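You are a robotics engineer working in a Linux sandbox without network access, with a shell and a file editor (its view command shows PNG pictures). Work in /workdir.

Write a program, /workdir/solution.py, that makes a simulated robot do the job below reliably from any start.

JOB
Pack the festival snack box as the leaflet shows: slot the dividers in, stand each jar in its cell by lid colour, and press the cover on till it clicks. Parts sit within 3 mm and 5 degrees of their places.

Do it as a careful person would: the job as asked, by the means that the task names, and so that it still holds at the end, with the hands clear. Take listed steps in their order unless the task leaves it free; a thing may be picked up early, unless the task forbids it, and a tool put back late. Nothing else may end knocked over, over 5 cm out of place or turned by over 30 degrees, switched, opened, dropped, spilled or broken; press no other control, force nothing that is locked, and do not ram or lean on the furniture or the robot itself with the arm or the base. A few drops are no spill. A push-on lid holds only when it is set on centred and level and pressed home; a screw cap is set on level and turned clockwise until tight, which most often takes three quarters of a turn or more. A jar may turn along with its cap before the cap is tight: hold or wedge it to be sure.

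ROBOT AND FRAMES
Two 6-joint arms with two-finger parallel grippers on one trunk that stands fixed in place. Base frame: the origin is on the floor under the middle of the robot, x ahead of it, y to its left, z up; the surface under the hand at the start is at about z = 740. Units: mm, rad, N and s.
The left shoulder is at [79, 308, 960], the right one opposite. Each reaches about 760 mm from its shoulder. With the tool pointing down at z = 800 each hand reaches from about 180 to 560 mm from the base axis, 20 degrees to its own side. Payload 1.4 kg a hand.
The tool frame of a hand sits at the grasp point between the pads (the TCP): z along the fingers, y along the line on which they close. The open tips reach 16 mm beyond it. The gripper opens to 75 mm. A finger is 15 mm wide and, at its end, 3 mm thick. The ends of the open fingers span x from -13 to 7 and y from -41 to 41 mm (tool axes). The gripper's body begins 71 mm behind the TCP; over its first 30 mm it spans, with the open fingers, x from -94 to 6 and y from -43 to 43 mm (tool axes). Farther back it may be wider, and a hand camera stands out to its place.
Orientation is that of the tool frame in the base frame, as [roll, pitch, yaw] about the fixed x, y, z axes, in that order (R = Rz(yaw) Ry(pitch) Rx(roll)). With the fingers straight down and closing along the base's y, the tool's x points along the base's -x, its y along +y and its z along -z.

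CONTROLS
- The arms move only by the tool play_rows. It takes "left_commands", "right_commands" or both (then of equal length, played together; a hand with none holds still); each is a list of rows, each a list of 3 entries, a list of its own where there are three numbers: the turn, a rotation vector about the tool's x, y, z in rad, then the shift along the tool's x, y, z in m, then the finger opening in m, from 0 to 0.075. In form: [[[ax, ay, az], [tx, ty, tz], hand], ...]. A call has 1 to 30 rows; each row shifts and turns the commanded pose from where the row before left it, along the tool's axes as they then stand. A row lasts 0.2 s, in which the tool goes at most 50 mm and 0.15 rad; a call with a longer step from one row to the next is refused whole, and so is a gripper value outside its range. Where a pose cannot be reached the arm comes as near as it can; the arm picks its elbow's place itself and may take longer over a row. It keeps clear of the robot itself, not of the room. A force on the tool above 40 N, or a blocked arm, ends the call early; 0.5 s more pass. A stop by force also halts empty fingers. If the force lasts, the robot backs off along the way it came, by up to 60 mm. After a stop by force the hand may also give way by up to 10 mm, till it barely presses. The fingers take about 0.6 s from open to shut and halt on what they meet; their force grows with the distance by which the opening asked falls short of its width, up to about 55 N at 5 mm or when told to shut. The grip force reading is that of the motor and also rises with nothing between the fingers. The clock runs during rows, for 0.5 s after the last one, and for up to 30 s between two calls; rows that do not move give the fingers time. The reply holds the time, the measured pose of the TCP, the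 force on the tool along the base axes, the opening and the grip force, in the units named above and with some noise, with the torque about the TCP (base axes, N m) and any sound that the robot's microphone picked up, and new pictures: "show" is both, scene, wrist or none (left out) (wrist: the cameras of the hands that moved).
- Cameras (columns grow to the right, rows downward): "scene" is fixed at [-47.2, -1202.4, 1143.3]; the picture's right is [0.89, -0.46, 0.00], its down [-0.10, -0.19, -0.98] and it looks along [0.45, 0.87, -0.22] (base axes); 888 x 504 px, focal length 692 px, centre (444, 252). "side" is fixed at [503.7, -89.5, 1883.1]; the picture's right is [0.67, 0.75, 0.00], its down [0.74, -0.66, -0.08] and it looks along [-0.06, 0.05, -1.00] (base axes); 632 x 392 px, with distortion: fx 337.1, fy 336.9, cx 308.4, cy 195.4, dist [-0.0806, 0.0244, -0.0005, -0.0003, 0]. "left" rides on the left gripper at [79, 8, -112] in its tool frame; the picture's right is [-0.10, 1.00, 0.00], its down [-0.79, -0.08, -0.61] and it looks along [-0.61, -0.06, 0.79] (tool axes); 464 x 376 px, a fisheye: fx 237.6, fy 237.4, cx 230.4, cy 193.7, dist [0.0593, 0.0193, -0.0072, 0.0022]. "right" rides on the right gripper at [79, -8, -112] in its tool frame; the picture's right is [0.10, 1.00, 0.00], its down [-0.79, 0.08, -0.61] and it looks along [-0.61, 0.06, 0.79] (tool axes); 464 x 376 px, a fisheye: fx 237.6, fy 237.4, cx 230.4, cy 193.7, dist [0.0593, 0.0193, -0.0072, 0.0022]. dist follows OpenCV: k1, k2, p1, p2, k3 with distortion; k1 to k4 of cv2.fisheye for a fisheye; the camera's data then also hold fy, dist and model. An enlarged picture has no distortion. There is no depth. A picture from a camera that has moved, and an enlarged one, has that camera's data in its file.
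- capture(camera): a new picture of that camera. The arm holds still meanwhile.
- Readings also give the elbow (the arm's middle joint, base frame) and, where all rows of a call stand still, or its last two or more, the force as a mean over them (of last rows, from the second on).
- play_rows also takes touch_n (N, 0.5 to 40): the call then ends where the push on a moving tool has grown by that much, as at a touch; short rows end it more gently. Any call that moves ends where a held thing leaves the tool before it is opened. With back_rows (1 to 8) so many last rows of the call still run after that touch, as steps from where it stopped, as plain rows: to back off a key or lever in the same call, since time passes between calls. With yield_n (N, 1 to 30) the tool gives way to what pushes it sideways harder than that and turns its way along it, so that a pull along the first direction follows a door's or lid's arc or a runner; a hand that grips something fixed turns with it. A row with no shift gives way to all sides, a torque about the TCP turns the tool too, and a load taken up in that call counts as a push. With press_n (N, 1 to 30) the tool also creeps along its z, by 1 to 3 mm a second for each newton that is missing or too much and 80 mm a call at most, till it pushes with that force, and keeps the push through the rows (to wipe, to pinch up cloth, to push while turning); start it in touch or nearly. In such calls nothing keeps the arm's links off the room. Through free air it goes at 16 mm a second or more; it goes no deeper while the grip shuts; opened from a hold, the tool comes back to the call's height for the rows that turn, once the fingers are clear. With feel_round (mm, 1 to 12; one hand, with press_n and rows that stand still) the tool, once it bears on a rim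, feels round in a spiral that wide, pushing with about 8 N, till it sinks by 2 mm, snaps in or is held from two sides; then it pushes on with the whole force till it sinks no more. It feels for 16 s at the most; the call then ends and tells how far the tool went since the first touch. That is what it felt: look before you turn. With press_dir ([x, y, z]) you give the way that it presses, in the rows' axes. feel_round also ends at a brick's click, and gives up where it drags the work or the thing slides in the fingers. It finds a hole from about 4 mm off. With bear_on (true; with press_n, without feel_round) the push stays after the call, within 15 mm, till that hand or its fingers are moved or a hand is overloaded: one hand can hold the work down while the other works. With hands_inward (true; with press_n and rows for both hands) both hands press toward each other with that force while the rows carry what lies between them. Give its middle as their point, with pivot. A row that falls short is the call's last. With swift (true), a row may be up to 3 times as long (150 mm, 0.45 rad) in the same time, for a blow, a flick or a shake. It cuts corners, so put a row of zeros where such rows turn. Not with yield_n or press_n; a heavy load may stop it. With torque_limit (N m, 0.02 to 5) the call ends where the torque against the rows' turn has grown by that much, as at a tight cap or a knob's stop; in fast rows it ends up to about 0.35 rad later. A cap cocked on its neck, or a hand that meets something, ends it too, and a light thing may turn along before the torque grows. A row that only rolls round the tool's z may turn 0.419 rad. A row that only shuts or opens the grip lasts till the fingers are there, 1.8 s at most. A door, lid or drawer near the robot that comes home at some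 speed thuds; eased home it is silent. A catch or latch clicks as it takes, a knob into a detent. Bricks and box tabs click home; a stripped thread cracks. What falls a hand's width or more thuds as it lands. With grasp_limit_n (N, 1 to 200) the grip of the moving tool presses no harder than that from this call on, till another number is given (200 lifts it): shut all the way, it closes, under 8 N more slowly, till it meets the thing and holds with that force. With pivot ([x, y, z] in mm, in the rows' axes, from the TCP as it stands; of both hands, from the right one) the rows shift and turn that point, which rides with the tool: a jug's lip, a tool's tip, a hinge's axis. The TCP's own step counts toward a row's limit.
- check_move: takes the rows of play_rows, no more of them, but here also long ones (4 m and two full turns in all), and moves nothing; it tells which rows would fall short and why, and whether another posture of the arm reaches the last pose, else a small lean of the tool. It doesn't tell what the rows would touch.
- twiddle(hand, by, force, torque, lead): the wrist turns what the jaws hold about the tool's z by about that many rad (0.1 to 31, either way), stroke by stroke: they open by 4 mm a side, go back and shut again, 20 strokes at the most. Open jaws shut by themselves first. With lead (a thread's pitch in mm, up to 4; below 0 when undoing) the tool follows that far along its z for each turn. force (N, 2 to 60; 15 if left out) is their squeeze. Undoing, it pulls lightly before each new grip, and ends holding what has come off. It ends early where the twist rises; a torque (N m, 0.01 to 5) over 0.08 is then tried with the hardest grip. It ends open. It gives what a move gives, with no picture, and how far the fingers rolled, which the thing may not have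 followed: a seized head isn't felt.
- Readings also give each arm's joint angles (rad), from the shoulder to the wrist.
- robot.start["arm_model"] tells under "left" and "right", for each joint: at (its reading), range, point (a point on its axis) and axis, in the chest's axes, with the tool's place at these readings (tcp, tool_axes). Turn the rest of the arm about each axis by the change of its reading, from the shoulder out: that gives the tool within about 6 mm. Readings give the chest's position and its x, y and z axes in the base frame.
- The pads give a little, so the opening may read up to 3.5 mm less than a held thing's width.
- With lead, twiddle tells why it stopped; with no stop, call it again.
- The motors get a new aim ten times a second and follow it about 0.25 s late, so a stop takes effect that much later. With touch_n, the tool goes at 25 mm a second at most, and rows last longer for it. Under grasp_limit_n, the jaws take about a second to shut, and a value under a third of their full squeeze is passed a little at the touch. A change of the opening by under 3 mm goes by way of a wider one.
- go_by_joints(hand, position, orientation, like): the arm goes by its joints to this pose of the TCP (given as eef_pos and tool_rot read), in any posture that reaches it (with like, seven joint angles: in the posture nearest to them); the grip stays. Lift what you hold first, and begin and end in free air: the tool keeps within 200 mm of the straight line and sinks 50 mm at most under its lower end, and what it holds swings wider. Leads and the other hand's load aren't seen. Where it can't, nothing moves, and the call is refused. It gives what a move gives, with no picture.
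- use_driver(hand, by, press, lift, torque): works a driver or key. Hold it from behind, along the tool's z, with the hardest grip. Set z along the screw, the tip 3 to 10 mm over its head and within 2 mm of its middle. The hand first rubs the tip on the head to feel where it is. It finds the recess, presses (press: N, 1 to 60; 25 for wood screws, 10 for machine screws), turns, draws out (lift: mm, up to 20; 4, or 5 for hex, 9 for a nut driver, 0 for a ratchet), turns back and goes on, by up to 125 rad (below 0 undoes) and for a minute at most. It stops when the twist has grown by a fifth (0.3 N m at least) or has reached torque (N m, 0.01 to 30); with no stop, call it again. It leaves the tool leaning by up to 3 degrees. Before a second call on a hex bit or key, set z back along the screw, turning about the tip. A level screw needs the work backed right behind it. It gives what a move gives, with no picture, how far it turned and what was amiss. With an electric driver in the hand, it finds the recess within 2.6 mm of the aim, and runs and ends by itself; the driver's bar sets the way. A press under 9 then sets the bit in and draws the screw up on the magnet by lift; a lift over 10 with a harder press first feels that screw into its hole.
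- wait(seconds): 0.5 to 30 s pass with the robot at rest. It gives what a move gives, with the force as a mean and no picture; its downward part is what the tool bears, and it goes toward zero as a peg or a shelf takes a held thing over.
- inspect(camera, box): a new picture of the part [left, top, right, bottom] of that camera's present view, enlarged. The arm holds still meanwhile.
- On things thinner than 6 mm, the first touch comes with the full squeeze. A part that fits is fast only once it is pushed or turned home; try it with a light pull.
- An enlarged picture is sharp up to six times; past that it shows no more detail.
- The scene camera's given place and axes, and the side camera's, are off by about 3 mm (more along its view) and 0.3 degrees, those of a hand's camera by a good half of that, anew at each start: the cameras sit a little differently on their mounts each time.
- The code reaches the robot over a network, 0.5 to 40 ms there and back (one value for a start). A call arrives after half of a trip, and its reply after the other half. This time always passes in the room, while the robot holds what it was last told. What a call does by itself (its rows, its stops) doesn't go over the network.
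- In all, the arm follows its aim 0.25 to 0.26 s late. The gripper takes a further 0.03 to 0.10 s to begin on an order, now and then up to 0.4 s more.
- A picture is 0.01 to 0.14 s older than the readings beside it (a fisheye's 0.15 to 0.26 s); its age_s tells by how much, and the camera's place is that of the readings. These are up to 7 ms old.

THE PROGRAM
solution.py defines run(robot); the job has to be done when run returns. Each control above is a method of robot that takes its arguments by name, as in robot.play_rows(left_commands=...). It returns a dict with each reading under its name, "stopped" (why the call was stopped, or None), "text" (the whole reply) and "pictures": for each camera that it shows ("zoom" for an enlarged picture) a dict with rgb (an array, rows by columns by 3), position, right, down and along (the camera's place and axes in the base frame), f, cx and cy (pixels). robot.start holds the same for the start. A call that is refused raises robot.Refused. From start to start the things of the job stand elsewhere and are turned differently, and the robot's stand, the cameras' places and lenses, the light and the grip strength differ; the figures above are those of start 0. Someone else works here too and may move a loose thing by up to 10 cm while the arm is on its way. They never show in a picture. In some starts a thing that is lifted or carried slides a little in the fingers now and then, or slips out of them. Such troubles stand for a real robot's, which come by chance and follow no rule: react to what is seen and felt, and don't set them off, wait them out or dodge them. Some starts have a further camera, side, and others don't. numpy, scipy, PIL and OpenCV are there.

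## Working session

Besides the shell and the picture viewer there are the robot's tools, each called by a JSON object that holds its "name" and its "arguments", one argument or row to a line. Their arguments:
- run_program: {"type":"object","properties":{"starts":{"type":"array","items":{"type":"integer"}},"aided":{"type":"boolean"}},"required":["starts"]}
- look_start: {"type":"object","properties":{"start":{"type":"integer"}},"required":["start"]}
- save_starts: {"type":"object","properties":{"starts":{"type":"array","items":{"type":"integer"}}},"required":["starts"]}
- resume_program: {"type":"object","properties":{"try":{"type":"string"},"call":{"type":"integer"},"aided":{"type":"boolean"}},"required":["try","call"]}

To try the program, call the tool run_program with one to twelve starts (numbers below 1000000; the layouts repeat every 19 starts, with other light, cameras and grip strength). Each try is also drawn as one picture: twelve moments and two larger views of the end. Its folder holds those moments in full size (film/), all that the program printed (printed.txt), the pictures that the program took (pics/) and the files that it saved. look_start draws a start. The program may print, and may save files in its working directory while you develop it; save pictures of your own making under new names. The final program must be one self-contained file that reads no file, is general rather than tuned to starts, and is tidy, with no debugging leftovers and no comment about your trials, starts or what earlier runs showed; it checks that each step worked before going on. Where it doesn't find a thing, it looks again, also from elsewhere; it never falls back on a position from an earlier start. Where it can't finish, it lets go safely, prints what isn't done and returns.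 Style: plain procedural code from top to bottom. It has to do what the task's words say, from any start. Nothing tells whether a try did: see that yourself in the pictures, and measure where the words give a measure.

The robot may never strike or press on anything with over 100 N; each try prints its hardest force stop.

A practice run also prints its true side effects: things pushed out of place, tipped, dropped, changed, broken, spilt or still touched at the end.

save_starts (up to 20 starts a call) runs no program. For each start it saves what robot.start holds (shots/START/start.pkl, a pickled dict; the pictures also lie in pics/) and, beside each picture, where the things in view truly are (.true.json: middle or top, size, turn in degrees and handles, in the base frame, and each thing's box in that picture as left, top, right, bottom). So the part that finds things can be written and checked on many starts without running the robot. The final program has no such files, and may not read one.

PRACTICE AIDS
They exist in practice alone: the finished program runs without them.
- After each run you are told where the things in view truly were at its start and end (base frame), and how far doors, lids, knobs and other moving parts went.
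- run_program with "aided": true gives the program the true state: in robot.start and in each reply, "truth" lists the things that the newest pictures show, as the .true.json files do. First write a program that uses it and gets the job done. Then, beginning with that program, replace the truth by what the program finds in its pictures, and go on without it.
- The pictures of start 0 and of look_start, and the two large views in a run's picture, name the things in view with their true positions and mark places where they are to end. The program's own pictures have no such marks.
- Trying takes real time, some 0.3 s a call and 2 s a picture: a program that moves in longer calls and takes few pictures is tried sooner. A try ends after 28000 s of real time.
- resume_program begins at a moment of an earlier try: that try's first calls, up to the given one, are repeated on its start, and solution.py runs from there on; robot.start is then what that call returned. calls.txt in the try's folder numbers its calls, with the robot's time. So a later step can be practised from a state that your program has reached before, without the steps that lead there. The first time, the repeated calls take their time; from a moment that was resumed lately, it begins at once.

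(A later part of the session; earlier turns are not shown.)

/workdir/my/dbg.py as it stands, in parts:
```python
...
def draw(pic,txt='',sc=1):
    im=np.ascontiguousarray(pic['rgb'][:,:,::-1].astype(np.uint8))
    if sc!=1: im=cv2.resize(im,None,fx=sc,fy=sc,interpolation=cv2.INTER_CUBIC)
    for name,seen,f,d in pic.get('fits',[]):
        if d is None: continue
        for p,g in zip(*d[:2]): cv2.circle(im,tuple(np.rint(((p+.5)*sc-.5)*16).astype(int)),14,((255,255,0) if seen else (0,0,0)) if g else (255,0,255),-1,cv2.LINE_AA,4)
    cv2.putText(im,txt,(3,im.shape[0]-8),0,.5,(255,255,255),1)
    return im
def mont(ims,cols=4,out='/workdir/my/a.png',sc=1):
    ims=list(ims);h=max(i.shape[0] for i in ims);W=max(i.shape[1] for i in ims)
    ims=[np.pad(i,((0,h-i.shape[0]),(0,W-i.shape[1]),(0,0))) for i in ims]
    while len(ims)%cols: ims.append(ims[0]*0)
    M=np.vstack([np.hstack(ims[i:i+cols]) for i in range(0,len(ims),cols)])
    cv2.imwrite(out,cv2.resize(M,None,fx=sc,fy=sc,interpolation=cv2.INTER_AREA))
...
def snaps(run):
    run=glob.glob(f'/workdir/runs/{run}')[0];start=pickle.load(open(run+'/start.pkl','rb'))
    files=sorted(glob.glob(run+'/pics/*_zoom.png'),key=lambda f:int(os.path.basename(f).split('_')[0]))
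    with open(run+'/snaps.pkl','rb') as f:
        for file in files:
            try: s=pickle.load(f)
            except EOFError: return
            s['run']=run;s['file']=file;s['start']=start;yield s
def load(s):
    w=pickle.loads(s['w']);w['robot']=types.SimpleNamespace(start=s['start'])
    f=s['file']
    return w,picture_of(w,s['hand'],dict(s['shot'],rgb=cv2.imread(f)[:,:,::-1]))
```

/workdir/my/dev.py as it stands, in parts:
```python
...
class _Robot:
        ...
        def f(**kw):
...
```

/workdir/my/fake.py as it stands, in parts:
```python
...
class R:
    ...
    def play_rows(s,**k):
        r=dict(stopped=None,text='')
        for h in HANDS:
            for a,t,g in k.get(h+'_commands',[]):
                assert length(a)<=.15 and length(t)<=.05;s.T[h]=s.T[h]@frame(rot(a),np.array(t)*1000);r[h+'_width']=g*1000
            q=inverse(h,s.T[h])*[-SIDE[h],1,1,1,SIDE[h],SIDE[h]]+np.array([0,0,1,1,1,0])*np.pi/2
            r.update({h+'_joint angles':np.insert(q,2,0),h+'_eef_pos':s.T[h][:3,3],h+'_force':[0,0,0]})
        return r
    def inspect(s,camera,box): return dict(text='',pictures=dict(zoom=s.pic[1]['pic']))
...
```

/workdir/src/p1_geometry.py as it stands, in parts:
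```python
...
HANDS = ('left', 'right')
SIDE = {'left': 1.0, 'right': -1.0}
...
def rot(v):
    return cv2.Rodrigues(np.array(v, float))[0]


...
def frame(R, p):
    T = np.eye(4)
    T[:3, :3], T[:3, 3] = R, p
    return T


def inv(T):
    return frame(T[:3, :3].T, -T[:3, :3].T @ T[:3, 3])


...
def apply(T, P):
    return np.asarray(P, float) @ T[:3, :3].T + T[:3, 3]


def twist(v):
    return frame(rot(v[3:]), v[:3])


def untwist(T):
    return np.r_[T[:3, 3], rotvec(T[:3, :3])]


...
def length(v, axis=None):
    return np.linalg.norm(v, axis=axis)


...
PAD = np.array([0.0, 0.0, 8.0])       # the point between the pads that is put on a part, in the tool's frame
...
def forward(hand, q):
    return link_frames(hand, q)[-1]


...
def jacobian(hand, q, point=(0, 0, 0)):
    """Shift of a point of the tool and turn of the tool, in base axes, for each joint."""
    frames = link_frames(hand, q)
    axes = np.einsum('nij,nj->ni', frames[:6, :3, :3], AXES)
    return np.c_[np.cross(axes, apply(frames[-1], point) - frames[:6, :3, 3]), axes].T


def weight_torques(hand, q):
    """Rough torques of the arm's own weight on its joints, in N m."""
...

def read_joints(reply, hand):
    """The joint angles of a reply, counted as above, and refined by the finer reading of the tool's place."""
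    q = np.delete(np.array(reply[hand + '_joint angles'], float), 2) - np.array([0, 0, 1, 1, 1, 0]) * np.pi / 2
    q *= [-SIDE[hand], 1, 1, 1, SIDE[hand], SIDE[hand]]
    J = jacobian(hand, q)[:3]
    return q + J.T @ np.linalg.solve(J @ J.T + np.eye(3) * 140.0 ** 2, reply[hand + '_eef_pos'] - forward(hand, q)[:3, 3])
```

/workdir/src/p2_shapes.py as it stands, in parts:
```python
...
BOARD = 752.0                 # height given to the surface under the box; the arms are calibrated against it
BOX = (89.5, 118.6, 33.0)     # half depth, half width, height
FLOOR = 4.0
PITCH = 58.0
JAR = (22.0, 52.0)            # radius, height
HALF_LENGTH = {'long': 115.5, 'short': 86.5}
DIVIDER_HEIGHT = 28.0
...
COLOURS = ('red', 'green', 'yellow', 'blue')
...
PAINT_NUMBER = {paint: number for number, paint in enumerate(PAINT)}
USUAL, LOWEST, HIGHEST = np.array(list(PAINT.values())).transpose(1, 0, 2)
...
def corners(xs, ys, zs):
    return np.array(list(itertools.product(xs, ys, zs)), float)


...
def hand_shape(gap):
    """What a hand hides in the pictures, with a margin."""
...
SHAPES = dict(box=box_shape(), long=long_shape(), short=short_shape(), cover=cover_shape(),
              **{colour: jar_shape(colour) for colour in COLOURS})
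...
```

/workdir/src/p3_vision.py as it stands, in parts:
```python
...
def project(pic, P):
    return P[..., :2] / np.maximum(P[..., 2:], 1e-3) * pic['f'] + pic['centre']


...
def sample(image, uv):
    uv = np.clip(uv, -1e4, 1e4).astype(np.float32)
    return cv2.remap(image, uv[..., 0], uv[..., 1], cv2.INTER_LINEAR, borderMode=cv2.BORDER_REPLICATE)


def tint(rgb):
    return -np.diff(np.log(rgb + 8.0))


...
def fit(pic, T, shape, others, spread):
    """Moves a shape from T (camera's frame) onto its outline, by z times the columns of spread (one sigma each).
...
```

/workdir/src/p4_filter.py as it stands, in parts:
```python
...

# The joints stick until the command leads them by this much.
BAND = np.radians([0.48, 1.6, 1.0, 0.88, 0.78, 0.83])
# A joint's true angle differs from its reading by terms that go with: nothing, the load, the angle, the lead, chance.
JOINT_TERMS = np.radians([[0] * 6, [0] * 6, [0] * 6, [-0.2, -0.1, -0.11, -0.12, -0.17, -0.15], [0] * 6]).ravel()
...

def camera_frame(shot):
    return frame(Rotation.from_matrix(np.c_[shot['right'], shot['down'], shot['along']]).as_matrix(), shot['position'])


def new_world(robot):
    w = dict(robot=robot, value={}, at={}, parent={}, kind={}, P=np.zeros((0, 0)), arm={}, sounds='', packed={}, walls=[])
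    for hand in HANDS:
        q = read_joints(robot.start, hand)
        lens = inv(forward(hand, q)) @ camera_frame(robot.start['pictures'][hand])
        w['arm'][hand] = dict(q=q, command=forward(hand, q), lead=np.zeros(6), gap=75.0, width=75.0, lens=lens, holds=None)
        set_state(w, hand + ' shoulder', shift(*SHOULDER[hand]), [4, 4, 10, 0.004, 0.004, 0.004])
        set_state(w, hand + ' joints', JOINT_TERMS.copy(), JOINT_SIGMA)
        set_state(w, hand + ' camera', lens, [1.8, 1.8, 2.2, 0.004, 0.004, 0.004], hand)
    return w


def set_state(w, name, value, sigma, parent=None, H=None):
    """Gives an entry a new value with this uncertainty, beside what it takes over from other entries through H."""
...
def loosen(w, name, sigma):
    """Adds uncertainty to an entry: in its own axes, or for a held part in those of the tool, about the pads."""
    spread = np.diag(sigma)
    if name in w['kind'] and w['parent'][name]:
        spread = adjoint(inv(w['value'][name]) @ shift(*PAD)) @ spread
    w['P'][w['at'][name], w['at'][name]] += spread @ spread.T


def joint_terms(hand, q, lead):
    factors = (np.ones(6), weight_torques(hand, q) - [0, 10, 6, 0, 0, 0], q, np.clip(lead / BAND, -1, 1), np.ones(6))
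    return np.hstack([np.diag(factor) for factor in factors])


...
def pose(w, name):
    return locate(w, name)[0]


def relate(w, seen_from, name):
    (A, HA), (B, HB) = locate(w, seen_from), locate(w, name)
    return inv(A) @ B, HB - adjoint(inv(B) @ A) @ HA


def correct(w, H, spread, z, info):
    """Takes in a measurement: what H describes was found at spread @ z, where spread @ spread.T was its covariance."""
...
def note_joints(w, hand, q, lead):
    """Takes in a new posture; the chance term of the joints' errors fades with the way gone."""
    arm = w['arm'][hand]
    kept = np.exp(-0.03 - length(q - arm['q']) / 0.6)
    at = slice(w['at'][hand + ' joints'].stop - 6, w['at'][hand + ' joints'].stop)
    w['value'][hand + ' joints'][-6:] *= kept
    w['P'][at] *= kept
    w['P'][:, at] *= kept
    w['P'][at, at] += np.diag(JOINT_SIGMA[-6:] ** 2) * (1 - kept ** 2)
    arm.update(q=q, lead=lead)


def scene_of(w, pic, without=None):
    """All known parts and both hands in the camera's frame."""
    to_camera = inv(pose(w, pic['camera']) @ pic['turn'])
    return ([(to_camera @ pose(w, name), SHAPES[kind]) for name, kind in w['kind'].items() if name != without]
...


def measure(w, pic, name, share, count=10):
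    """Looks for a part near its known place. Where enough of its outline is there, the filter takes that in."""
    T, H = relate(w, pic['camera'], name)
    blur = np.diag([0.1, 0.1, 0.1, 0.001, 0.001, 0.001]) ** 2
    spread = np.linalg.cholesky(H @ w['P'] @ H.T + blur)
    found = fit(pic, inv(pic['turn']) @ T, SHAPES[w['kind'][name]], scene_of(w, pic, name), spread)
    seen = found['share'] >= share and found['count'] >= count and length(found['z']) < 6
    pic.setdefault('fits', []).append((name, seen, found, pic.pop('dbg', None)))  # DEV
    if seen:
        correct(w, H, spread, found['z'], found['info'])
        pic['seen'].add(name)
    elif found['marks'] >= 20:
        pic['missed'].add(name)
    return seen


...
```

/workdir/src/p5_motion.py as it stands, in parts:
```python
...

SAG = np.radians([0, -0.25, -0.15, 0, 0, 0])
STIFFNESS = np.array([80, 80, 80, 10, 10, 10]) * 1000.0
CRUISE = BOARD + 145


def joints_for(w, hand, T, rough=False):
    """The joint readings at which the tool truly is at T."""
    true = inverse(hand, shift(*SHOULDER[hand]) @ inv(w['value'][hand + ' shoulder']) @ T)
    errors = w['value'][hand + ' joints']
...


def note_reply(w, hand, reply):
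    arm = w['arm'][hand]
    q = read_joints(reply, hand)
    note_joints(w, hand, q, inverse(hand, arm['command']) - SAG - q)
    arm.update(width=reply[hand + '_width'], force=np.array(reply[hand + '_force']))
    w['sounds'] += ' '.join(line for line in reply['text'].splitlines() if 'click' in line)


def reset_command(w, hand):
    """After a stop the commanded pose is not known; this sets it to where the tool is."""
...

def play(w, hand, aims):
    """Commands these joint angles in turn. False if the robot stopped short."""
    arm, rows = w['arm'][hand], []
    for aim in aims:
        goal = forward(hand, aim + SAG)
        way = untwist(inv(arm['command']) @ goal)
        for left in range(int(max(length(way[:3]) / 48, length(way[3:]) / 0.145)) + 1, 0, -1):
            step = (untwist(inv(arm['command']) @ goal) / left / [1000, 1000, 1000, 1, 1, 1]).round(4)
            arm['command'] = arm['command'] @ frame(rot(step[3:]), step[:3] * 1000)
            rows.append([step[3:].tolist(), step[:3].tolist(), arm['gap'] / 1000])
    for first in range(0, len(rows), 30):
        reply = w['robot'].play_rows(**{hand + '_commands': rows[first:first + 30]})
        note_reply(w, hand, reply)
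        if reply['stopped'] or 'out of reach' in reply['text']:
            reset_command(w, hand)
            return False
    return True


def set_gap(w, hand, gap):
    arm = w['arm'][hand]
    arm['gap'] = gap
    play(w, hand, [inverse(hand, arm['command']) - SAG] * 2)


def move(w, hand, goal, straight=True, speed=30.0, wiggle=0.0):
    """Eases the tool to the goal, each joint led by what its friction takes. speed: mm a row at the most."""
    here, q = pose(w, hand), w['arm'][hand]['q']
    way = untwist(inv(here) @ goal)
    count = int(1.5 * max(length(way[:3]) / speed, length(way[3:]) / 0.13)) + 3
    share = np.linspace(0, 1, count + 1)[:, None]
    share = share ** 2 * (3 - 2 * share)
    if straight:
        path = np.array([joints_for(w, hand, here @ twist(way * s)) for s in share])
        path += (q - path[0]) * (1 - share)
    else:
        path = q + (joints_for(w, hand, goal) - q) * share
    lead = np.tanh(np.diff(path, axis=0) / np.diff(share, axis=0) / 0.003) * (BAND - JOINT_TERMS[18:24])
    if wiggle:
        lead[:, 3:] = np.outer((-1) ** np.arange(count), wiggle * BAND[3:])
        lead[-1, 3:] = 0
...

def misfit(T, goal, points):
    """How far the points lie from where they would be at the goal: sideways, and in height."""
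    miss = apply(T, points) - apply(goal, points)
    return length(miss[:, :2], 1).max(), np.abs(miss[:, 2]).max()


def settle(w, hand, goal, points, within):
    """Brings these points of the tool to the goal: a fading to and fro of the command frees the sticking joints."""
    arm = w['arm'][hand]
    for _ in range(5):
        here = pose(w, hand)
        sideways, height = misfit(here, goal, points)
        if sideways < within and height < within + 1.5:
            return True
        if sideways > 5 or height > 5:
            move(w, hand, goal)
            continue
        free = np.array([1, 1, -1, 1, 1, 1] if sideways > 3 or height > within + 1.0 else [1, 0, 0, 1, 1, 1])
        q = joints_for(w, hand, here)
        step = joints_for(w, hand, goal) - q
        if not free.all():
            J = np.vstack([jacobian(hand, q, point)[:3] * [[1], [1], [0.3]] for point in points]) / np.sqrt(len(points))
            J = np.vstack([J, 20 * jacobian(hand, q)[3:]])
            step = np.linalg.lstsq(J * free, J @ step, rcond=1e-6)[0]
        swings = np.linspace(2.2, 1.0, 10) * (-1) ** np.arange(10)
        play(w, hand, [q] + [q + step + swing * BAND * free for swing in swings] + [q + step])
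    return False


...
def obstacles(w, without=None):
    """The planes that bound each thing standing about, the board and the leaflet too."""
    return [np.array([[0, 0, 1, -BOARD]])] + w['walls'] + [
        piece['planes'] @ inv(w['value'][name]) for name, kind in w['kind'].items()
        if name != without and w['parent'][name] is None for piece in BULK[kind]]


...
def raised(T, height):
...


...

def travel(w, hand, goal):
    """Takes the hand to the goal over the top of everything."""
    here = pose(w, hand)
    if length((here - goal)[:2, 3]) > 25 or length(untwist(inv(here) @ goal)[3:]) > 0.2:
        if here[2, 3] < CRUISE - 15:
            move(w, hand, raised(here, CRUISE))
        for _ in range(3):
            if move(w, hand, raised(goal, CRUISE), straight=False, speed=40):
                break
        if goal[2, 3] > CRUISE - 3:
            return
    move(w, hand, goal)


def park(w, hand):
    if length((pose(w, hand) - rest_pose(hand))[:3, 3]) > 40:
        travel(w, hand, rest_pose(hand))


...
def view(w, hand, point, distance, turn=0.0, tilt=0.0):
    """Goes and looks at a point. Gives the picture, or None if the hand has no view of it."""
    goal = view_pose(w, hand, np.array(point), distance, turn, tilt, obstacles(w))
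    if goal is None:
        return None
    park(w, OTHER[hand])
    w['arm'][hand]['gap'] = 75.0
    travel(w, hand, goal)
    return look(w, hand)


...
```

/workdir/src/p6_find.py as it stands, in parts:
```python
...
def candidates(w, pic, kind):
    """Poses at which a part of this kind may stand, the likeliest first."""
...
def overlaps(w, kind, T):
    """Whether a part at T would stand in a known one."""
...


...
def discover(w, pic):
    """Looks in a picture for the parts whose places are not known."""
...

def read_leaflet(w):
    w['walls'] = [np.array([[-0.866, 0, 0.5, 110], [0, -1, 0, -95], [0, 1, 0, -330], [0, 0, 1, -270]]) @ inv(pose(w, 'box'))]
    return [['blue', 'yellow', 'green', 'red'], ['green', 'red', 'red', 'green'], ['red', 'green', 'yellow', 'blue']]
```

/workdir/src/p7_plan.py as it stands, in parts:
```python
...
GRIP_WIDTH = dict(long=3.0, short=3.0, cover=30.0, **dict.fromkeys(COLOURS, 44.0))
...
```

View /workdir/my/a.png

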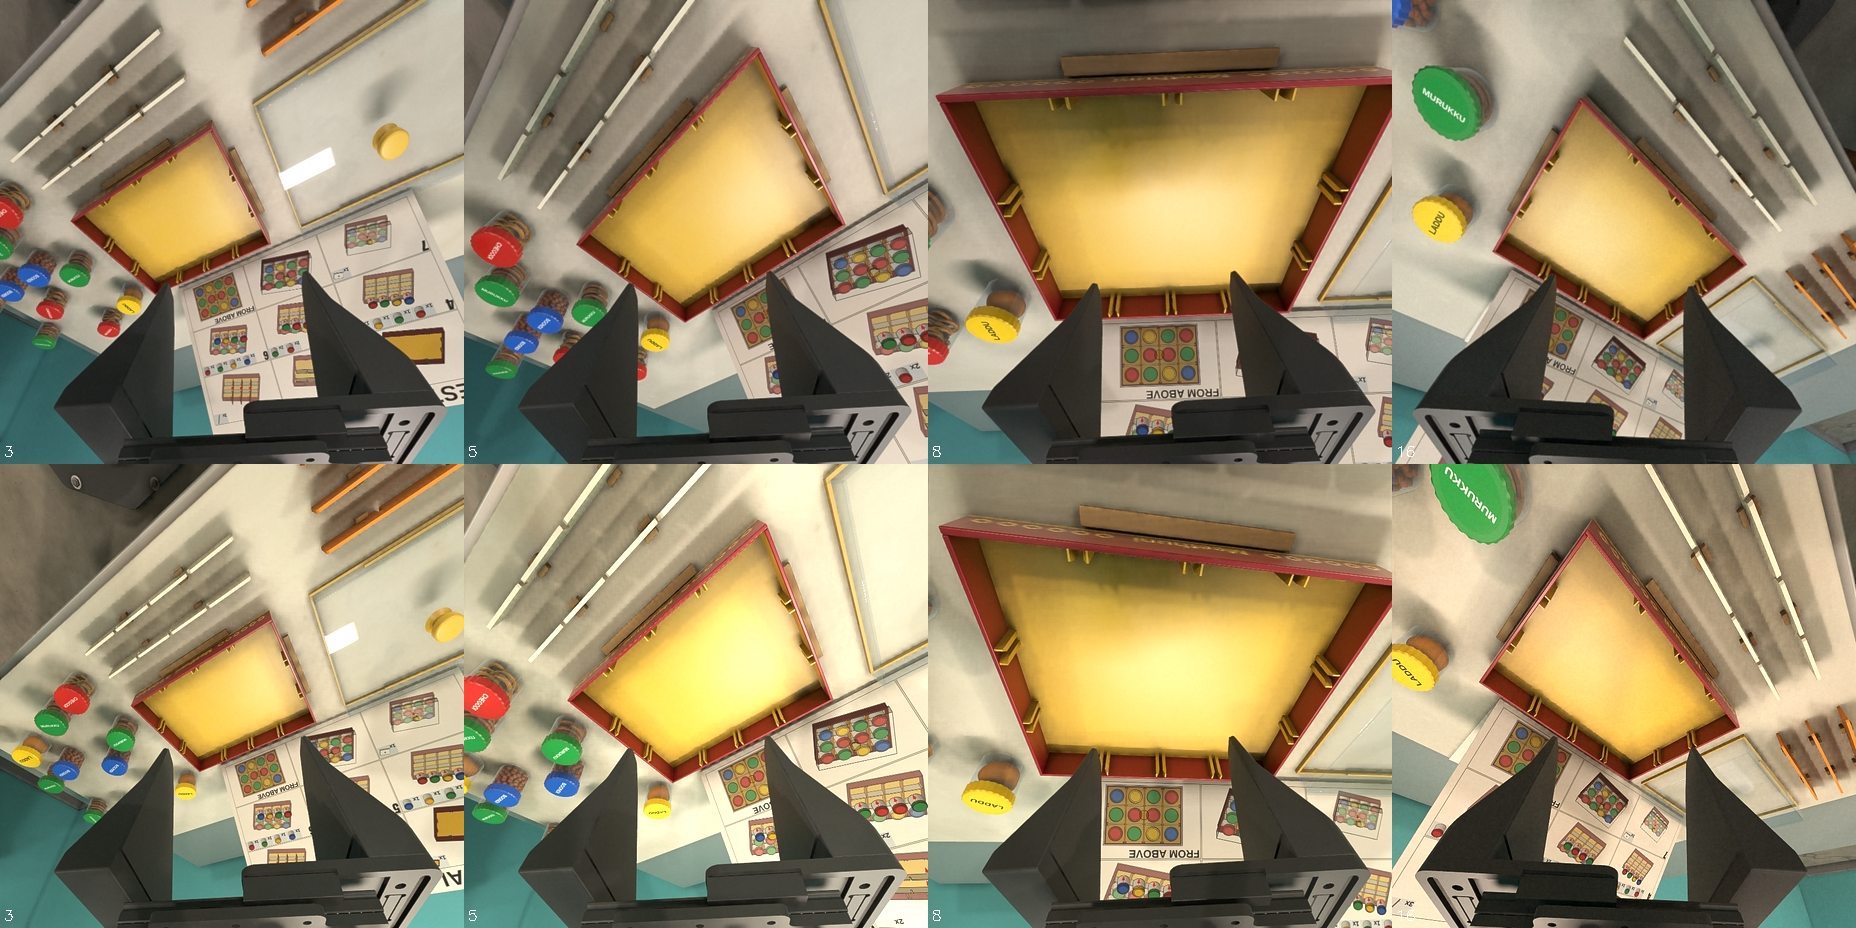

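```bash
cd /workdir && python3 - <<'E'
s=open('src/p6_find.py').read()
s=s[:s.index('def read_leaflet')]+'''def panel_outlines(w, pic):
    """The corners of each coloured four-sided patch behind the box: top left, top right, bottom right, bottom left."""
    camera = inv(pose(w, 'box')) @ pose(w, pic['camera']) @ pic['turn']
    strength = length(tint(cv2.GaussianBlur(pic['rgb'], (0, 0), 0.8)), 2)
    for level in (0.35, 0.45, 0.55, 0.65):
        mask = cv2.morphologyEx((strength > level).astype(np.uint8), cv2.MORPH_OPEN, np.ones((3, 3)))
        for contour in cv2.findContours(mask, cv2.RETR_LIST, cv2.CHAIN_APPROX_SIMPLE)[0]:
            hull = cv2.convexHull(contour)
            quad = cv2.approxPolyDP(hull, 0.025 * cv2.arcLength(hull, True), True)[:, 0].astype(np.float32)
            if len(quad) == 4 and cv2.contourArea(contour) > max(1200, 0.85 * cv2.contourArea(hull)):
                rays = np.c_[(quad - pic['centre']) / pic['f'], np.ones(4)] @ camera[:3, :3].T
                if np.all(rays[:, 0] > 0.05):
                    left, up = (rays[:, 1:] / rays[:, :1]).T
                    by_height = np.argsort(-up)
                    yield quad[sorted(by_height[:2], key=lambda i: -left[i]) + sorted(by_height[2:], key=lambda i: left[i])]


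def read_panel(pic, quad):
    """The lid colours in the leaflet's view from above, far row first and from the left. None for any other patch."""
    frame_corners = np.float32([(1, 1), (1, -1), (-1, -1), (-1, 1)]) * np.float32(BOX[:2])
    warp = cv2.getPerspectiveTransform(frame_corners, quad)
    crossings = corners((PITCH / 2, -PITCH / 2), (PITCH, 0, -PITCH), (0,))[:, :2]
    patch = corners((-1, 0, 1), (-1, 0, 1), (0,))[:, :2]
    spots = np.vstack([CELLS[:, None] + 8 * patch, crossings[:, None] + 4 * patch, 1.15 * frame_corners[:, None] + patch])
    tints = tint(sample(cv2.GaussianBlur(pic['rgb'], (0, 0), 0.8), cv2.perspectiveTransform(spots, warp)))
    hues = USUAL[[PAINT_NUMBER[colour] for colour in COLOURS]]
    votes = np.argmax((tints[:-4] - np.median(tints[-4:], (0, 1))) @ hues.T / length(hues, 1), 2)
    lids, between = votes[:len(CELLS)], votes[len(CELLS):]
    if np.all(lids == lids[:, :1]) and np.mean(between == COLOURS.index('yellow')) > 0.9 and len(set(lids[:, 0])) > 2:
        return [COLOURS[vote] for vote in lids[:, 0]]
    return None


def read_leaflet(w):
    """Looks along the leaflet behind the box until its view from above can be read."""
    for y, tilt, hand in itertools.product((0, 150, -150, 300), (0.45, 0.7), HANDS):
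        pic = view(w, hand, apply(pose(w, 'box'), [BOX[0] + 60, y, 40]), 300, 0.4 * SIDE[hand], tilt)
        for quad in panel_outlines(w, pic) if pic else ():
            colours = read_panel(pic, quad)
            if colours:
                return colours
    return None


'''
open('src/p6_find.py','w').write(s)
s=open('src/p2_shapes.py').read()
s=s.replace("PITCH = 58.0\n","PITCH = 58.0\nCELLS = PITCH * np.array([(x, y) for x in (1, 0, -1) for y in (1.5, 0.5, -0.5, -1.5)])\n")
open('src/p2_shapes.py','w').write(s)
E
cat > my/t.py <<'E'
exec(open('/workdir/my/dbg.py').read())
import collections
for run in ('011_start3','011_start12'):
    C=collections.Counter();ok=[]
    for s in snaps(run):
        w,pic=load(s)
        if 'box' not in w['kind']: continue
        r=[read_panel(pic,q) for q in panel_outlines(w,pic)];r=[''.join(c[0] for c in x) for x in r if x]
        C.update(r)
        if r: ok.append((s['n'],len(r)))
    print(C,ok)
E
python3 my/t.py
```

```text
Counter({'bygrgrrgrgyb': 5}) [(306, 1), (308, 1), (311, 1), (313, 1), (338, 1)]
Counter({'bygrgrrgrgyb': 12}) [(323, 1), (329, 1), (333, 1), (343, 2), (382, 1), (421, 1), (468, 1), (470, 1), (477, 1), (479, 1), (481, 1)]
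```

```bash
cd /workdir && cat > my/t.py <<'E'
exec(open('/workdir/my/dbg.py').read())
ims=[]
for run in ('011_start3','011_start12'):
    for s in snaps(run):
        if s['n']!=8: continue
        w,pic=load(s);im=draw(pic)
        for q in panel_outlines(w,pic): print(q.ravel());cv2.polylines(im,[q.astype(np.int32)],True,(255,0,0))
        st=length(tint(cv2.GaussianBlur(pic['rgb'], (0, 0), 0.8)), 2)
        for I in (draw(pic),im,cv2.applyColorMap(np.clip(st*250,0,255).astype(np.uint8),cv2.COLORMAP_JET)): ims.append(cv2.resize(I[300:420,160:300],None,fx=4,fy=4,interpolation=cv2.INTER_CUBIC))
        break
mont(ims,3)
E
python3 my/t.py
```

```text
[102. 463.   0. 463.   0. 402.  73. 431.]
[100. 463.   0. 463.   0. 403.  72. 432.]
[359. 312. 127. 319.   9.  99. 463.  77.]
[354. 312. 127. 319.   9.  98. 463.  78.]
[102. 463.   0. 463.   0. 414.  63. 420.]
[100. 463.   0. 463.   0. 415.  62. 421.]
[346. 309. 114. 310.  13.  63. 463. 142.]
```

View /workdir/my/a.png

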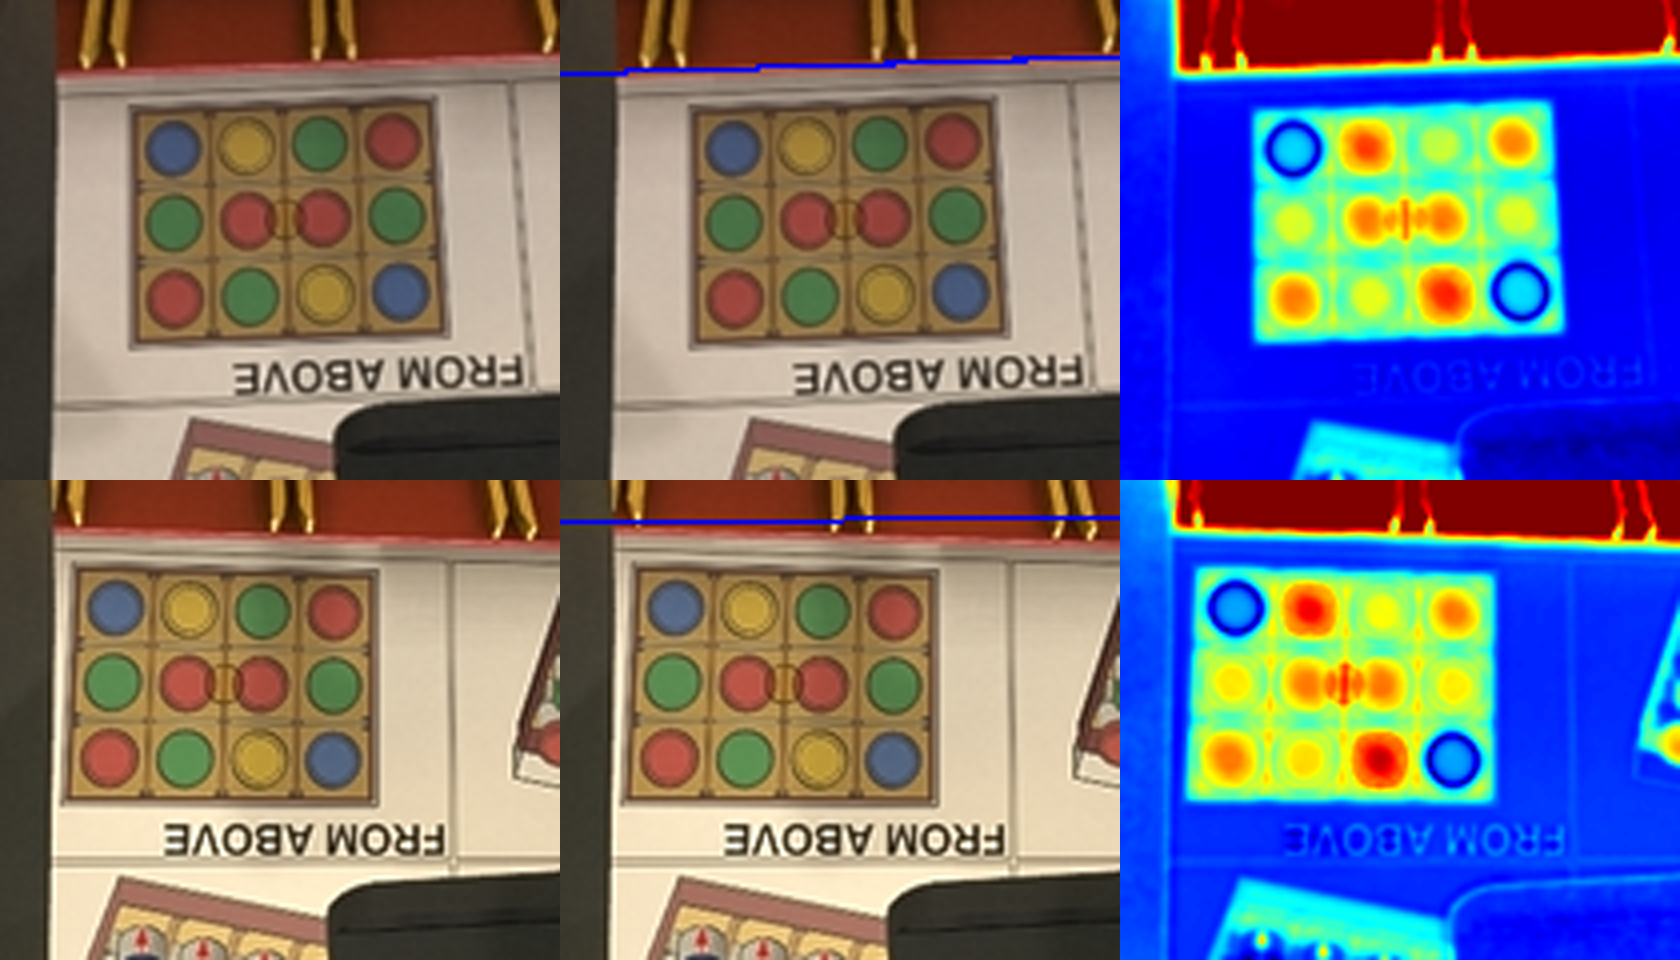

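```bash
cd /workdir && python3 - <<'E'
s=open('src/p6_find.py').read()
s=s.replace("""    strength = length(tint(cv2.GaussianBlur(pic['rgb'], (0, 0), 0.8)), 2)
    for level in (0.35, 0.45, 0.55, 0.65):
        mask = cv2.morphologyEx((strength > level).astype(np.uint8), cv2.MORPH_OPEN, np.ones((3, 3)))""","""    whiteness = cv2.GaussianBlur(pic['rgb'].min(2), (0, 0), 0.8)
    for level in np.geomspace(45, 200, 12):
        mask = cv2.morphologyEx((whiteness < level).astype(np.uint8), cv2.MORPH_OPEN, np.ones((4, 4)))""").replace("each coloured four-sided","each dark four-sided").replace("np.ones((4, 4))","np.ones((3, 3))")
open('src/p6_find.py','w').write(s)
E
cat > my/t.py <<'E'
exec(open('/workdir/my/dbg.py').read())
import collections
for run in ('011_start3','011_start12'):
    C=collections.Counter();ok=[]
    for s in snaps(run):
        w,pic=load(s)
        if 'box' not in w['kind']: continue
        if s['n']==8: print([q.ravel() for q in panel_outlines(w,pic)])
        r=[read_panel(pic,q) for q in panel_outlines(w,pic)];r=[''.join(c[0] for c in x) for x in r if x]
        C.update(r)
        if r: ok.append(f"{s['n']}:{len(r)}")
    print(C,*ok)
E
python3 my/t.py
```

```text
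[array([270., 382., 194., 385., 193., 327., 267., 325.], dtype=float32), array([269., 383., 193., 384., 193., 327., 268., 325.], dtype=float32), array([270., 383., 193., 385., 193., 326., 268., 324.], dtype=float32), array([316., 397., 172., 436., 175., 319., 304., 316.], dtype=float32)]
Counter({'bygrgrrgrgyb': 25}) 8:3 19:3 201:1 306:3 308:4 311:4 313:4 338:3
[array([108., 401.,  58., 404., 110., 347., 127., 343.], dtype=float32), array([253., 379., 177., 379., 179., 322., 253., 323.], dtype=float32), array([253., 380., 176., 379., 178., 322., 253., 322.], dtype=float32), array([253., 380., 176., 380., 178., 321., 254., 322.], dtype=float32)]
Counter({'bygrgrrgrgyb': 20}) 8:3 39:3 323:1 382:1 421:2 468:2 470:3 479:3 481:2
```

```bash
cd /workdir && python3 - <<'E'
import re
# ---- p4
s=open('src/p4_filter.py').read()
s=s.replace("""# The joints stick until the command leads them by this much.
BAND = np.radians([0.48, 1.6, 1.0, 0.88, 0.78, 0.83])
""","")
s=s.replace("np.clip(lead / BAND, -1, 1)","np.clip(lead / band(hand, q), -1, 1)")
s=s.replace("""    w = dict(robot=robot, value={}, at={}, parent={}, kind={}, P=np.zeros((0, 0)), arm={}, sounds='', packed={}, walls=[])""",
"""    w = dict(robot=robot, arm={}, value={}, at={}, parent={}, P=np.zeros((0, 0)),
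             wanted={}, kind={}, doubts={}, packed={}, racks=[], clicks=0)""")
s=s.replace("lens=lens, holds=None)","lens=lens, holds=None,\n                              weight=0.0)")
s=s[:s.index('def measure(')]+'''def measure(w, pic, name, share=None, count=10, surprise=6.0):
    """Looks for a part near its known place. Where enough of its outline is there, the filter takes that in."""
    T, H = relate(w, pic['camera'], name)
    blur = np.diag([0.15, 0.15, 0.15, 0.001, 0.001, 0.001]) ** 2
    spread = np.linalg.cholesky(H @ w['P'] @ H.T + blur)
    found = fit(pic, inv(pic['turn']) @ T, SHAPES[w['kind'][name]], scene_of(w, pic, name), spread)
    share = share or (0.6 if w['kind'][name] in COLOURS else 0.45)
    seen = found['share'] >= share and found['count'] >= count and length(found['z']) < surprise
    pic.setdefault('fits', []).append((name, seen, found, pic.pop('dbg', None)))  # DEV
    if seen:
        correct(w, H, spread, found['z'], found['info'])
        pic['seen'].add(name)
    elif found['marks'] >= 25 and found['share'] < 0.35 and length(T[:3, 3]) < 400:
        pic['missed'].add(name)
    return seen


def measure_all(w, pic):
    """Measures every known part, the box first. A held part that is not where it was may have slid in the fingers."""
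    eye = pose(w, pic['camera'])[:3, 3]
    for name in sorted(w['kind'], key=lambda name: (name != 'box', length(pose(w, name)[:3, 3] - eye))):
        if not w['parent'][name]:
            measure(w, pic, name)
        elif not measure(w, pic, name, surprise=3.5):
            loosen(w, name, SLIDE)
            measure(w, pic, name)


def picture_of(w, hand, shot):
    arm = w['arm'][hand]
    return dict(rgb=shot['rgb'].astype(np.float32), f=shot['f'], centre=np.array([shot['cx'], shot['cy']]) - 0.5,
                camera=hand + ' camera', turn=inv(forward(hand, arm['q']) @ arm['lens']) @ camera_frame(shot),
                hands={h: hand_shape(w['arm'][h]['width']) for h in HANDS}, seen=set(), missed=set())


def forget(w, name):
    """The part's place is no longer known. Its last pose is kept only to tell where the search begins."""
    set_state(w, name, pose(w, name), np.ones(6))
    del w['kind'][name]
    w['doubts'][name] = 0


def look(w, hand, toward=None, half=150):
    """Takes a picture with a hand's camera, measures the known parts in it and looks for the missing ones."""
    whole = w['robot'].start['pictures'][hand]
    middle = np.array([whole['cx'], 0])
    if toward is not None:
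        ray = apply(inv(pose(w, hand + ' camera')), toward)
        middle = [whole['cx'], whole['cy']] + whole['f'] * np.arccos(ray[2] / length(ray)) * ray[:2] / (length(ray[:2]) + 1e-9)
    u, v = np.clip(middle, half, np.array(whole['rgb'].shape[1::-1]) - half).astype(int).tolist()
    reply = w['robot'].inspect(camera=hand, box=[u - half, v - half, u + half, v + half])
    pic = picture_of(w, hand, reply['pictures']['zoom'])
    measure_all(w, pic)
    w['doubts'].update(dict.fromkeys(pic['seen'], 0))
    for name in sorted(pic['missed'] - pic['seen'] - {'box'} - set(w['packed'])):
        w['doubts'][name] += 2 if w['kind'][name] in COLOURS else 1
        if w['doubts'][name] >= 2 and not w['parent'][name]:
            forget(w, name)
    discover(w, pic)
    return pic


'''
s=s.replace("\n\n\ndef camera_frame","\nSLIDE = [3.0, 0.3, 3.0, 0.01, 0.05, 0.01]\n\n\ndef camera_frame")
open('src/p4_filter.py','w').write(s)
s=open('src/p1_geometry.py').read()
s=s.replace('''def read_joints''','''def band(hand, q):
    """The joints stick until the command leads them by this much."""
    return np.radians([0.48, 0.38 + 0.11 * weight_torques(hand, q)[1], 1.03, 0.9, 0.78, 0.83])


def read_joints''')
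open('src/p1_geometry.py','w').write(s)
# ---- p5
s=open('src/p5_motion.py').read()
s=s.replace("SAG = np.radians([0, -0.25, -0.15, 0, 0, 0])","SAG = np.radians([0, -0.2, -0.2, 0, 0, 0])\nDRAG = 0.88                   # share of the band by which a moving joint trails")
s=s.replace("CRUISE = BOARD + 145\n",'''CRUISE = BOARD + 145


class Slipped(Exception):
    """The part has left the fingers."""
''')
s=s.replace("""    w['sounds'] += ' '.join(line for line in reply['text'].splitlines() if 'click' in line)""","""    w['clicks'] += 'click' in reply['text']""")
a=s.index('def play(');b=s.index('def misfit')
s=s[:a]+'''def play(w, hand, aims):
    """Commands these joint angles in turn, and lets the arm come to rest. False if the robot stopped short."""
    arm, steps, done = w['arm'][hand], [], True
    for aim in aims:
        goal = forward(hand, aim + SAG + arm['weight'] * jacobian(hand, aim, PAD)[2] / STIFFNESS)
        way = untwist(inv(arm['command']) @ goal)
        for left in range(int(max(length(way[:3]) / 48, length(way[3:]) / 0.145)) + 1, 0, -1):
            steps.append((untwist(inv(arm['command']) @ goal) / left / [1000, 1000, 1000, 1, 1, 1]).round(4))
            arm['command'] = arm['command'] @ frame(rot(steps[-1][3:]), steps[-1][:3] * 1000)
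    rows = [[step[3:].tolist(), step[:3].tolist(), arm['gap'] / 1000] for step in steps + [np.zeros(6)] * 3]
    while rows and done:
        reply = w['robot'].play_rows(**{hand + '_commands': rows[:30]})
        note_reply(w, hand, reply)
        rows, done = rows[30:], not reply['stopped'] and 'out of reach' not in reply['text']
    if not done:
        reset_command(w, hand)
    if arm['holds'] and arm['width'] < 0.3 * GRIP_WIDTH[w['kind'][arm['holds']]]:
        forget(w, arm['holds'])
        arm.update(holds=None, weight=0.0)
        raise Slipped
    return done


def set_gap(w, hand, gap):
    w['arm'][hand]['gap'] = gap
    play(w, hand, [])


def leg(w, hand, start, goal, speed, straight=True):
    """Joint angles, one set a row, that ease the tool from start to goal. speed: mm a row at the most."""
    way = untwist(inv(start) @ goal)
    share = np.linspace(0, 1, int(1.5 * max(length(way[:3]) / speed, length(way[3:]) / 0.13)) + 4)[1:, None]
    share = share ** 2 * (3 - 2 * share)
    if straight:
        return [joints_for(w, hand, start @ twist(way * s)) for s in share]
    return list(joints_for(w, hand, start) * (1 - share) + joints_for(w, hand, goal) * share)


def follow(w, hand, path, wiggle=0.0):
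    """Takes the joints along a path, each led by what its friction takes. A wiggle of the wrist helps a part to slide in."""
    arm, aims = w['arm'][hand], []
    lead = arm['lead'] - arm['weight'] * jacobian(hand, arm['q'], PAD)[2] / STIFFNESS
    sense = np.clip(lead / band(hand, arm['q']) / DRAG, -1, 1)
    for row, (last, q) in enumerate(itertools.pairwise([joints_for(w, hand, pose(w, hand))] + path)):
        sense = np.clip(sense + (q - last) / 0.0015, -1, 1)
        if wiggle:
            sense[3:] = wiggle * (-1) ** row * (row < len(path) - 1)
        aims.append(q + sense * DRAG * (band(hand, q) - w['value'][hand + ' joints'][18:24]))
    return play(w, hand, aims)


def move(w, hand, goal, speed=15.0, wiggle=0.0):
    return follow(w, hand, leg(w, hand, pose(w, hand), goal, speed), wiggle)


'''+s[b:]
s=s.replace("    arm = w['arm'][hand]\n    for _ in range(5):","    for _ in range(4):").replace("swing * BAND * free","swing * band(hand, q) * free")
s=s.replace("the board and the leaflet too","and the board").replace(" + w['walls'] + ["," + [")
a=s.index('def travel(');b=s.index('def park')
s=s[:a]+'''def travel(w, hand, goal):
    """Takes the hand to the goal over the top of everything."""
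    for _ in range(3):
        here = pose(w, hand)
        if length((here - goal)[:2, 3]) < 10 and length(untwist(inv(here) @ goal)[3:]) < 0.1:
            return move(w, hand, goal, 25)
        start, end = raised(here, CRUISE), raised(goal, CRUISE)
        path = leg(w, hand, here, start, 35) if here[2, 3] < CRUISE - 5 else []
        path += leg(w, hand, start, end, 42, straight=False)
        path += leg(w, hand, end, goal, 25) if goal[2, 3] < CRUISE else []
        if follow(w, hand, path):
            return True
    return False


'''+s[b:]
s=s.replace("""    w['arm'][hand]['gap'] = 75.0
    travel(w, hand, goal)
    return look(w, hand)""","""    w['arm'][hand]['gap'] = 75.0
    travel(w, hand, goal)
    return look(w, hand)""")
open('src/p5_motion.py','w').write(s)
E
cat > my/t.py <<'E'
exec(open('/workdir/my/dbg.py').read())
for run in ('011_start3','011_start12'):
    for s in snaps(run):
        if s['n']>45: break
        w,pic=load(s)
        if 'box' not in w['kind']: continue
        for n in ('long 1','long 2'): w['kind'].pop(n,0)
        measure_all(w,pic);out=[]
        for T in candidates(w,pic,'long'):
            if overlaps(w,'long',T): continue
            w2=copy.deepcopy(w);set_state(w2,'long 1',T,[8,2,0,0,0,.02]);w2['kind']['long 1']='long';measure(w2,pic,'long 1',.55,70);f=pic['fits'][-1][2];d=pic['fits'][-1][3]
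            if f['share']>.3:
                up=np.abs(d[2][:,2]-28)<.2
                out.append(f"{(inv(pose(w,'box'))@pose(w2,'long 1'))[:2,3].round()} {f['share']:.2f}/{f['count']} top {d[1][up].mean():.2f}/{up.sum()} d{length((T-pose(w,pic['camera']))[:3,3]):.0f}")
        print(s['n'],*out,sep=' | ')
E
python3 my/t.py
```

```text
5 | [-136.   -8.] 0.87/83 top 0.79/58 d309 | [-174.   -8.] 0.80/109 top 0.96/81 d315 | [95. 79.] 0.53/70 top 0.69/99 d367 | [ -12. -298.] 0.32/25 top 0.22/58 d495 | [ -80. -324.] 0.33/58 top 0.41/102 d505 | [289. 157.] 0.30/56 top 0.22/110 d513
8 | [102.  60.] 0.39/39 top 0.48/73 d304 | [314.  33.] 0.58/41 top 0.00/4 d476 | [296. -25.] 0.42/54 top 0.33/55 d458 | [202. 267.] 0.45/54 top 0.28/67 d466 | [293.   1.] 0.50/56 top 0.44/41 d456
12 | [-137.   -3.] 0.78/132 top 0.97/98 d256 | [259. -71.] 0.33/54 top 0.24/98 d400 | [110. -11.] 0.31/23 top 0.31/62 d278
16 | [-173.    1.] 0.72/123 top 0.97/99 d320 | [-135.    0.] 0.89/75 top 0.89/65 d316 | [ 96. 105.] 0.76/44 top 0.87/30 d425 | [-208.   59.] 0.42/50 top 0.00/65 d349 | [-137.  186.] 0.36/34 top 0.24/67 d416
19 | [103.  50.] 0.46/43 top 0.54/67 d302 | [266. -54.] 0.54/32 top 0.50/4 d437 | [212.   3.] 0.49/59 top 0.51/114 d386 | [298. -12.] 0.38/27 top 0.50/4 d461 | [198. -31.] 0.38/62 top 0.37/98 d376
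23 | [  6. 128.] 0.73/37 top 0.79/43 d312 | [ 95. 189.] 0.50/60 top 0.45/76 d379 | [-187.  243.] 0.34/35 top 0.47/58 d430 | [-137.   43.] 0.59/112 top 0.71/112 d275 | [-253.  340.] 0.63/73 top 0.48/54 d535
26 | [-219. -166.] 0.77/150 top 0.93/112 d332 | [-136.   -1.] 0.82/118 top 0.98/83 d403 | [ 87. 196.] 0.90/28 top nan/0 d612 | [-218. -326.] 0.55/66 top 0.83/64 d326 | [-175. -103.] 0.50/40 top 0.52/63 d348
28 | [-219. -284.] 0.54/106 top 0.71/112 d325 | [  29. -457.] 0.37/46 top 0.52/71 d399 | [302.   6.] 0.36/62 top 0.02/97 d681 | [  36. -580.] 0.74/66 top 0.64/47 d452
30 | [279.  16.] 0.50/74 top 0.16/73 d578 | [ 118. -519.] 0.54/92 top 0.44/103 d397 | [  54. -456.] 0.39/47 top 0.53/76 d346 | [ 197. -105.] 0.33/49 top 0.41/95 d462
32 | [100.  -2.] 0.59/105 top 0.48/113 d416 | [118.  57.] 0.49/65 top 0.49/112 d457 | [302. 273.] 0.42/26 top 0.06/18 d693 | [163.  98.] 0.42/79 top 0.39/108 d502 | [318. 341.] 0.46/45 top 0.22/41 d753
34 | [-223.  -15.] 0.84/117 top 0.84/116 d323 | [-222.  160.] 0.75/65 top 0.73/66 d398 | [-173.    1.] 0.79/156 top 0.93/112 d330 | [-135.    1.] 0.84/163 top 0.95/111 d338 | [ 18. 143.] 0.61/35 top 0.56/18 d458 | [-207.  186.] 0.39/9 top 0.33/6 d415
37 | [-226.  156.] 0.91/74 top 0.89/63 d337 | [-227.  319.] 0.87/94 top 0.78/64 d316 | [-181.  271.] 0.35/69 top 0.33/110 d318 | [ 86. 236.] 0.45/30 top 0.00/2 d453 | [-213.  257.] 0.34/64 top 0.00/108 d314
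42 | [-174.    1.] 0.71/135 top 0.94/111 d229 | [-137.   -0.] 0.97/98 top 0.99/70 d226 | [-201.  261.] 0.45/75 top 0.48/89 d441 | [-171.  253.] 0.35/44 top 0.02/51 d430
44 | [-137.  129.] 0.65/75 top 0.50/70 d306 | [-137.  -42.] 0.68/75 top 0.80/66 d169 | [-311.  269.] 0.39/12 top 0.09/11 d462 | [-175.    1.] 0.77/80 top 0.97/58 d196
5 | [-137.   -0.] 0.97/124 top 0.97/104 d301 | [-174.  -26.] 0.76/114 top 0.76/87 d313 | [103.  52.] 0.43/46 top 0.49/80 d379 | [123.  60.] 0.51/50 top 0.57/60 d392 | [-118.    4.] 0.91/114 top 0.94/97 d301
8 | [101. -26.] 0.43/42 top 0.43/77 d298 | [ 16. 129.] 0.54/37 top 0.50/62 d287 | [336.  75.] 0.52/36 top 0.00/2 d509
12 | [-137.  -35.] 0.57/104 top 0.75/110 d259 | [ 97. -14.] 0.73/40 top 0.73/55 d276 | [-171. -396.] 0.34/24 top 0.31/36 d552
16 | [-175.   32.] 0.67/115 top 0.76/104 d318 | [-138.  -18.] 0.88/68 top 0.84/57 d291 | [270. 471.] 0.72/56 top 0.00/1 d777 | [  9. 129.] 0.48/20 top 0.50/12 d403 | [101.  37.] 0.71/57 top 0.50/30 d402 | [-142.  278.] 0.38/40 top 0.54/70 d486
19 | [351.  17.] 0.37/31 top 0.00/2 d541 | [ 41. 129.] 0.49/44 top 0.42/73 d295 | [103. -30.] 0.42/8 top 0.00/2 d318 | [245. -12.] 0.56/52 top 0.50/26 d442
23 | [-186.  199.] 0.51/82 top 0.68/91 d416 | [258. 153.] 0.43/74 top 0.40/97 d463 | [233. 503.] 0.78/60 top nan/0 d730 | [-136.   23.] 0.62/101 top 0.72/95 d264 | [ 92. 238.] 0.67/57 top 0.52/29 d446 | [104.  26.] 0.72/56 top 0.75/68 d290 | [267.  45.] 0.31/57 top 0.29/109 d408
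26 | [-218. -159.] 0.58/113 top 0.82/112 d338 | [-137.   -1.] 0.83/150 top 0.95/106 d412 | [-177.   -1.] 0.89/57 top 0.95/44 d410 | [-218. -321.] 0.54/66 top 0.72/68 d324
28 | [-217. -293.] 0.39/75 top 0.06/112 d326 | [  20. -442.] 0.30/26 top 0.24/37 d390 | [167. -53.] 0.43/19 top 0.33/27 d571 | [193.  63.] 0.51/44 top 0.50/32 d656 | [  35. -550.] 0.68/87 top 0.56/70 d434 | [255.  56.] 0.90/26 top nan/0 d689 | [103. -53.] 0.60/6 top nan/0 d533
30 | [258.   1.] 0.42/76 top 0.12/104 d576 | [262.  83.] 0.43/55 top 0.61/56 d632 | [264.  67.] 0.32/57 top 0.45/103 d622
32 | [96. 96.] 0.71/25 top 0.89/19 d490 | [114.  46.] 0.49/18 top 0.48/23 d464 | [170. 112.] 0.44/36 top 0.10/10 d536 | [261. 336.] 0.42/27 top nan/0 d748 | [132.  96.] 0.39/51 top 0.37/81 d506
35 | [-224.   52.] 0.91/94 top 0.86/64 d315 | [-224. -122.] 0.53/47 top 0.42/65 d367 | [-174.   -0.] 0.88/165 top 0.96/107 d329 | [-136.    0.] 0.68/131 top 0.94/111 d338
37 | [-226.  169.] 0.81/110 top 0.63/63 d333 | [-227.  344.] 0.77/105 top 0.57/63 d328 | [-146.  318.] 0.44/86 top 0.66/111 d337 | [ 84. 230.] 0.52/34 top 0.00/3 d457
39 | [272. -85.] 0.55/41 top 0.53/47 d607 | [ 280. -143.] 0.44/59 top 0.40/109 d647
42 | [-222. -170.] 0.44/54 top 0.54/78 d224
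44 | [-212. -244.] 0.61/39 top 0.61/41 d260/workdir/my/t.py:14: RuntimeWarning: Mean of empty slice.
  out.append(f"{(inv(pose(w,'box'))@pose(w2,'long 1'))[:2,3].round()} {f['share']:.2f}/{f['count']} top {d[1][up].mean():.2f}/{up.sum()} d{length((T-pose(w,pic['camera']))[:3,3]):.0f}")
numpy/_core/_methods.py:144: RuntimeWarning: invalid value encountered in scalar divide
  ret = ret.dtype.type(ret / rcount)
```

```bash
cd /workdir && cat > my/t.py <<'E'
exec(open('/workdir/my/dbg.py').read())
ims=[];C=[]
for run in ('011_start3','011_start12'):
    for s in snaps(run):
        if s['n']>45: break
        w,pic=load(s)
        if 'box' not in w['kind']: continue
        for n in ('long 1','long 2'): w['kind'].pop(n,0)
        measure_all(w,pic);out=[]
        for T in candidates(w,pic,'long'):
            if overlaps(w,'long',T): continue
            w2=copy.deepcopy(w);set_state(w2,'long 1',T,[8,2,0,0,0,.02]);w2['kind']['long 1']='long'
            if measure(w2,pic,'long 1',.55,60):
                T=pose(w2,'long 1');g=np.stack(np.meshgrid(np.arange(-180,180,.5),np.arange(-10,10,.5),[28]),-1)[:,:,0]
                im=np.ascontiguousarray(sample(pic['rgb'],project(pic,apply(inv(pose(w2,pic['camera'])@pic['turn'])@T,g)))[:,:,::-1].astype(np.uint8))
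                im=np.pad(im,((0,3),(170,0),(0,0)));cv2.putText(im,f"{s['n']} {(inv(pose(w,'box'))@T)[:2,3].round()}",(2,25),0,.5,(255,255,255));ims.append(im)
mont(ims,2)
E
python3 my/t.py
```

```text
(no output)
```

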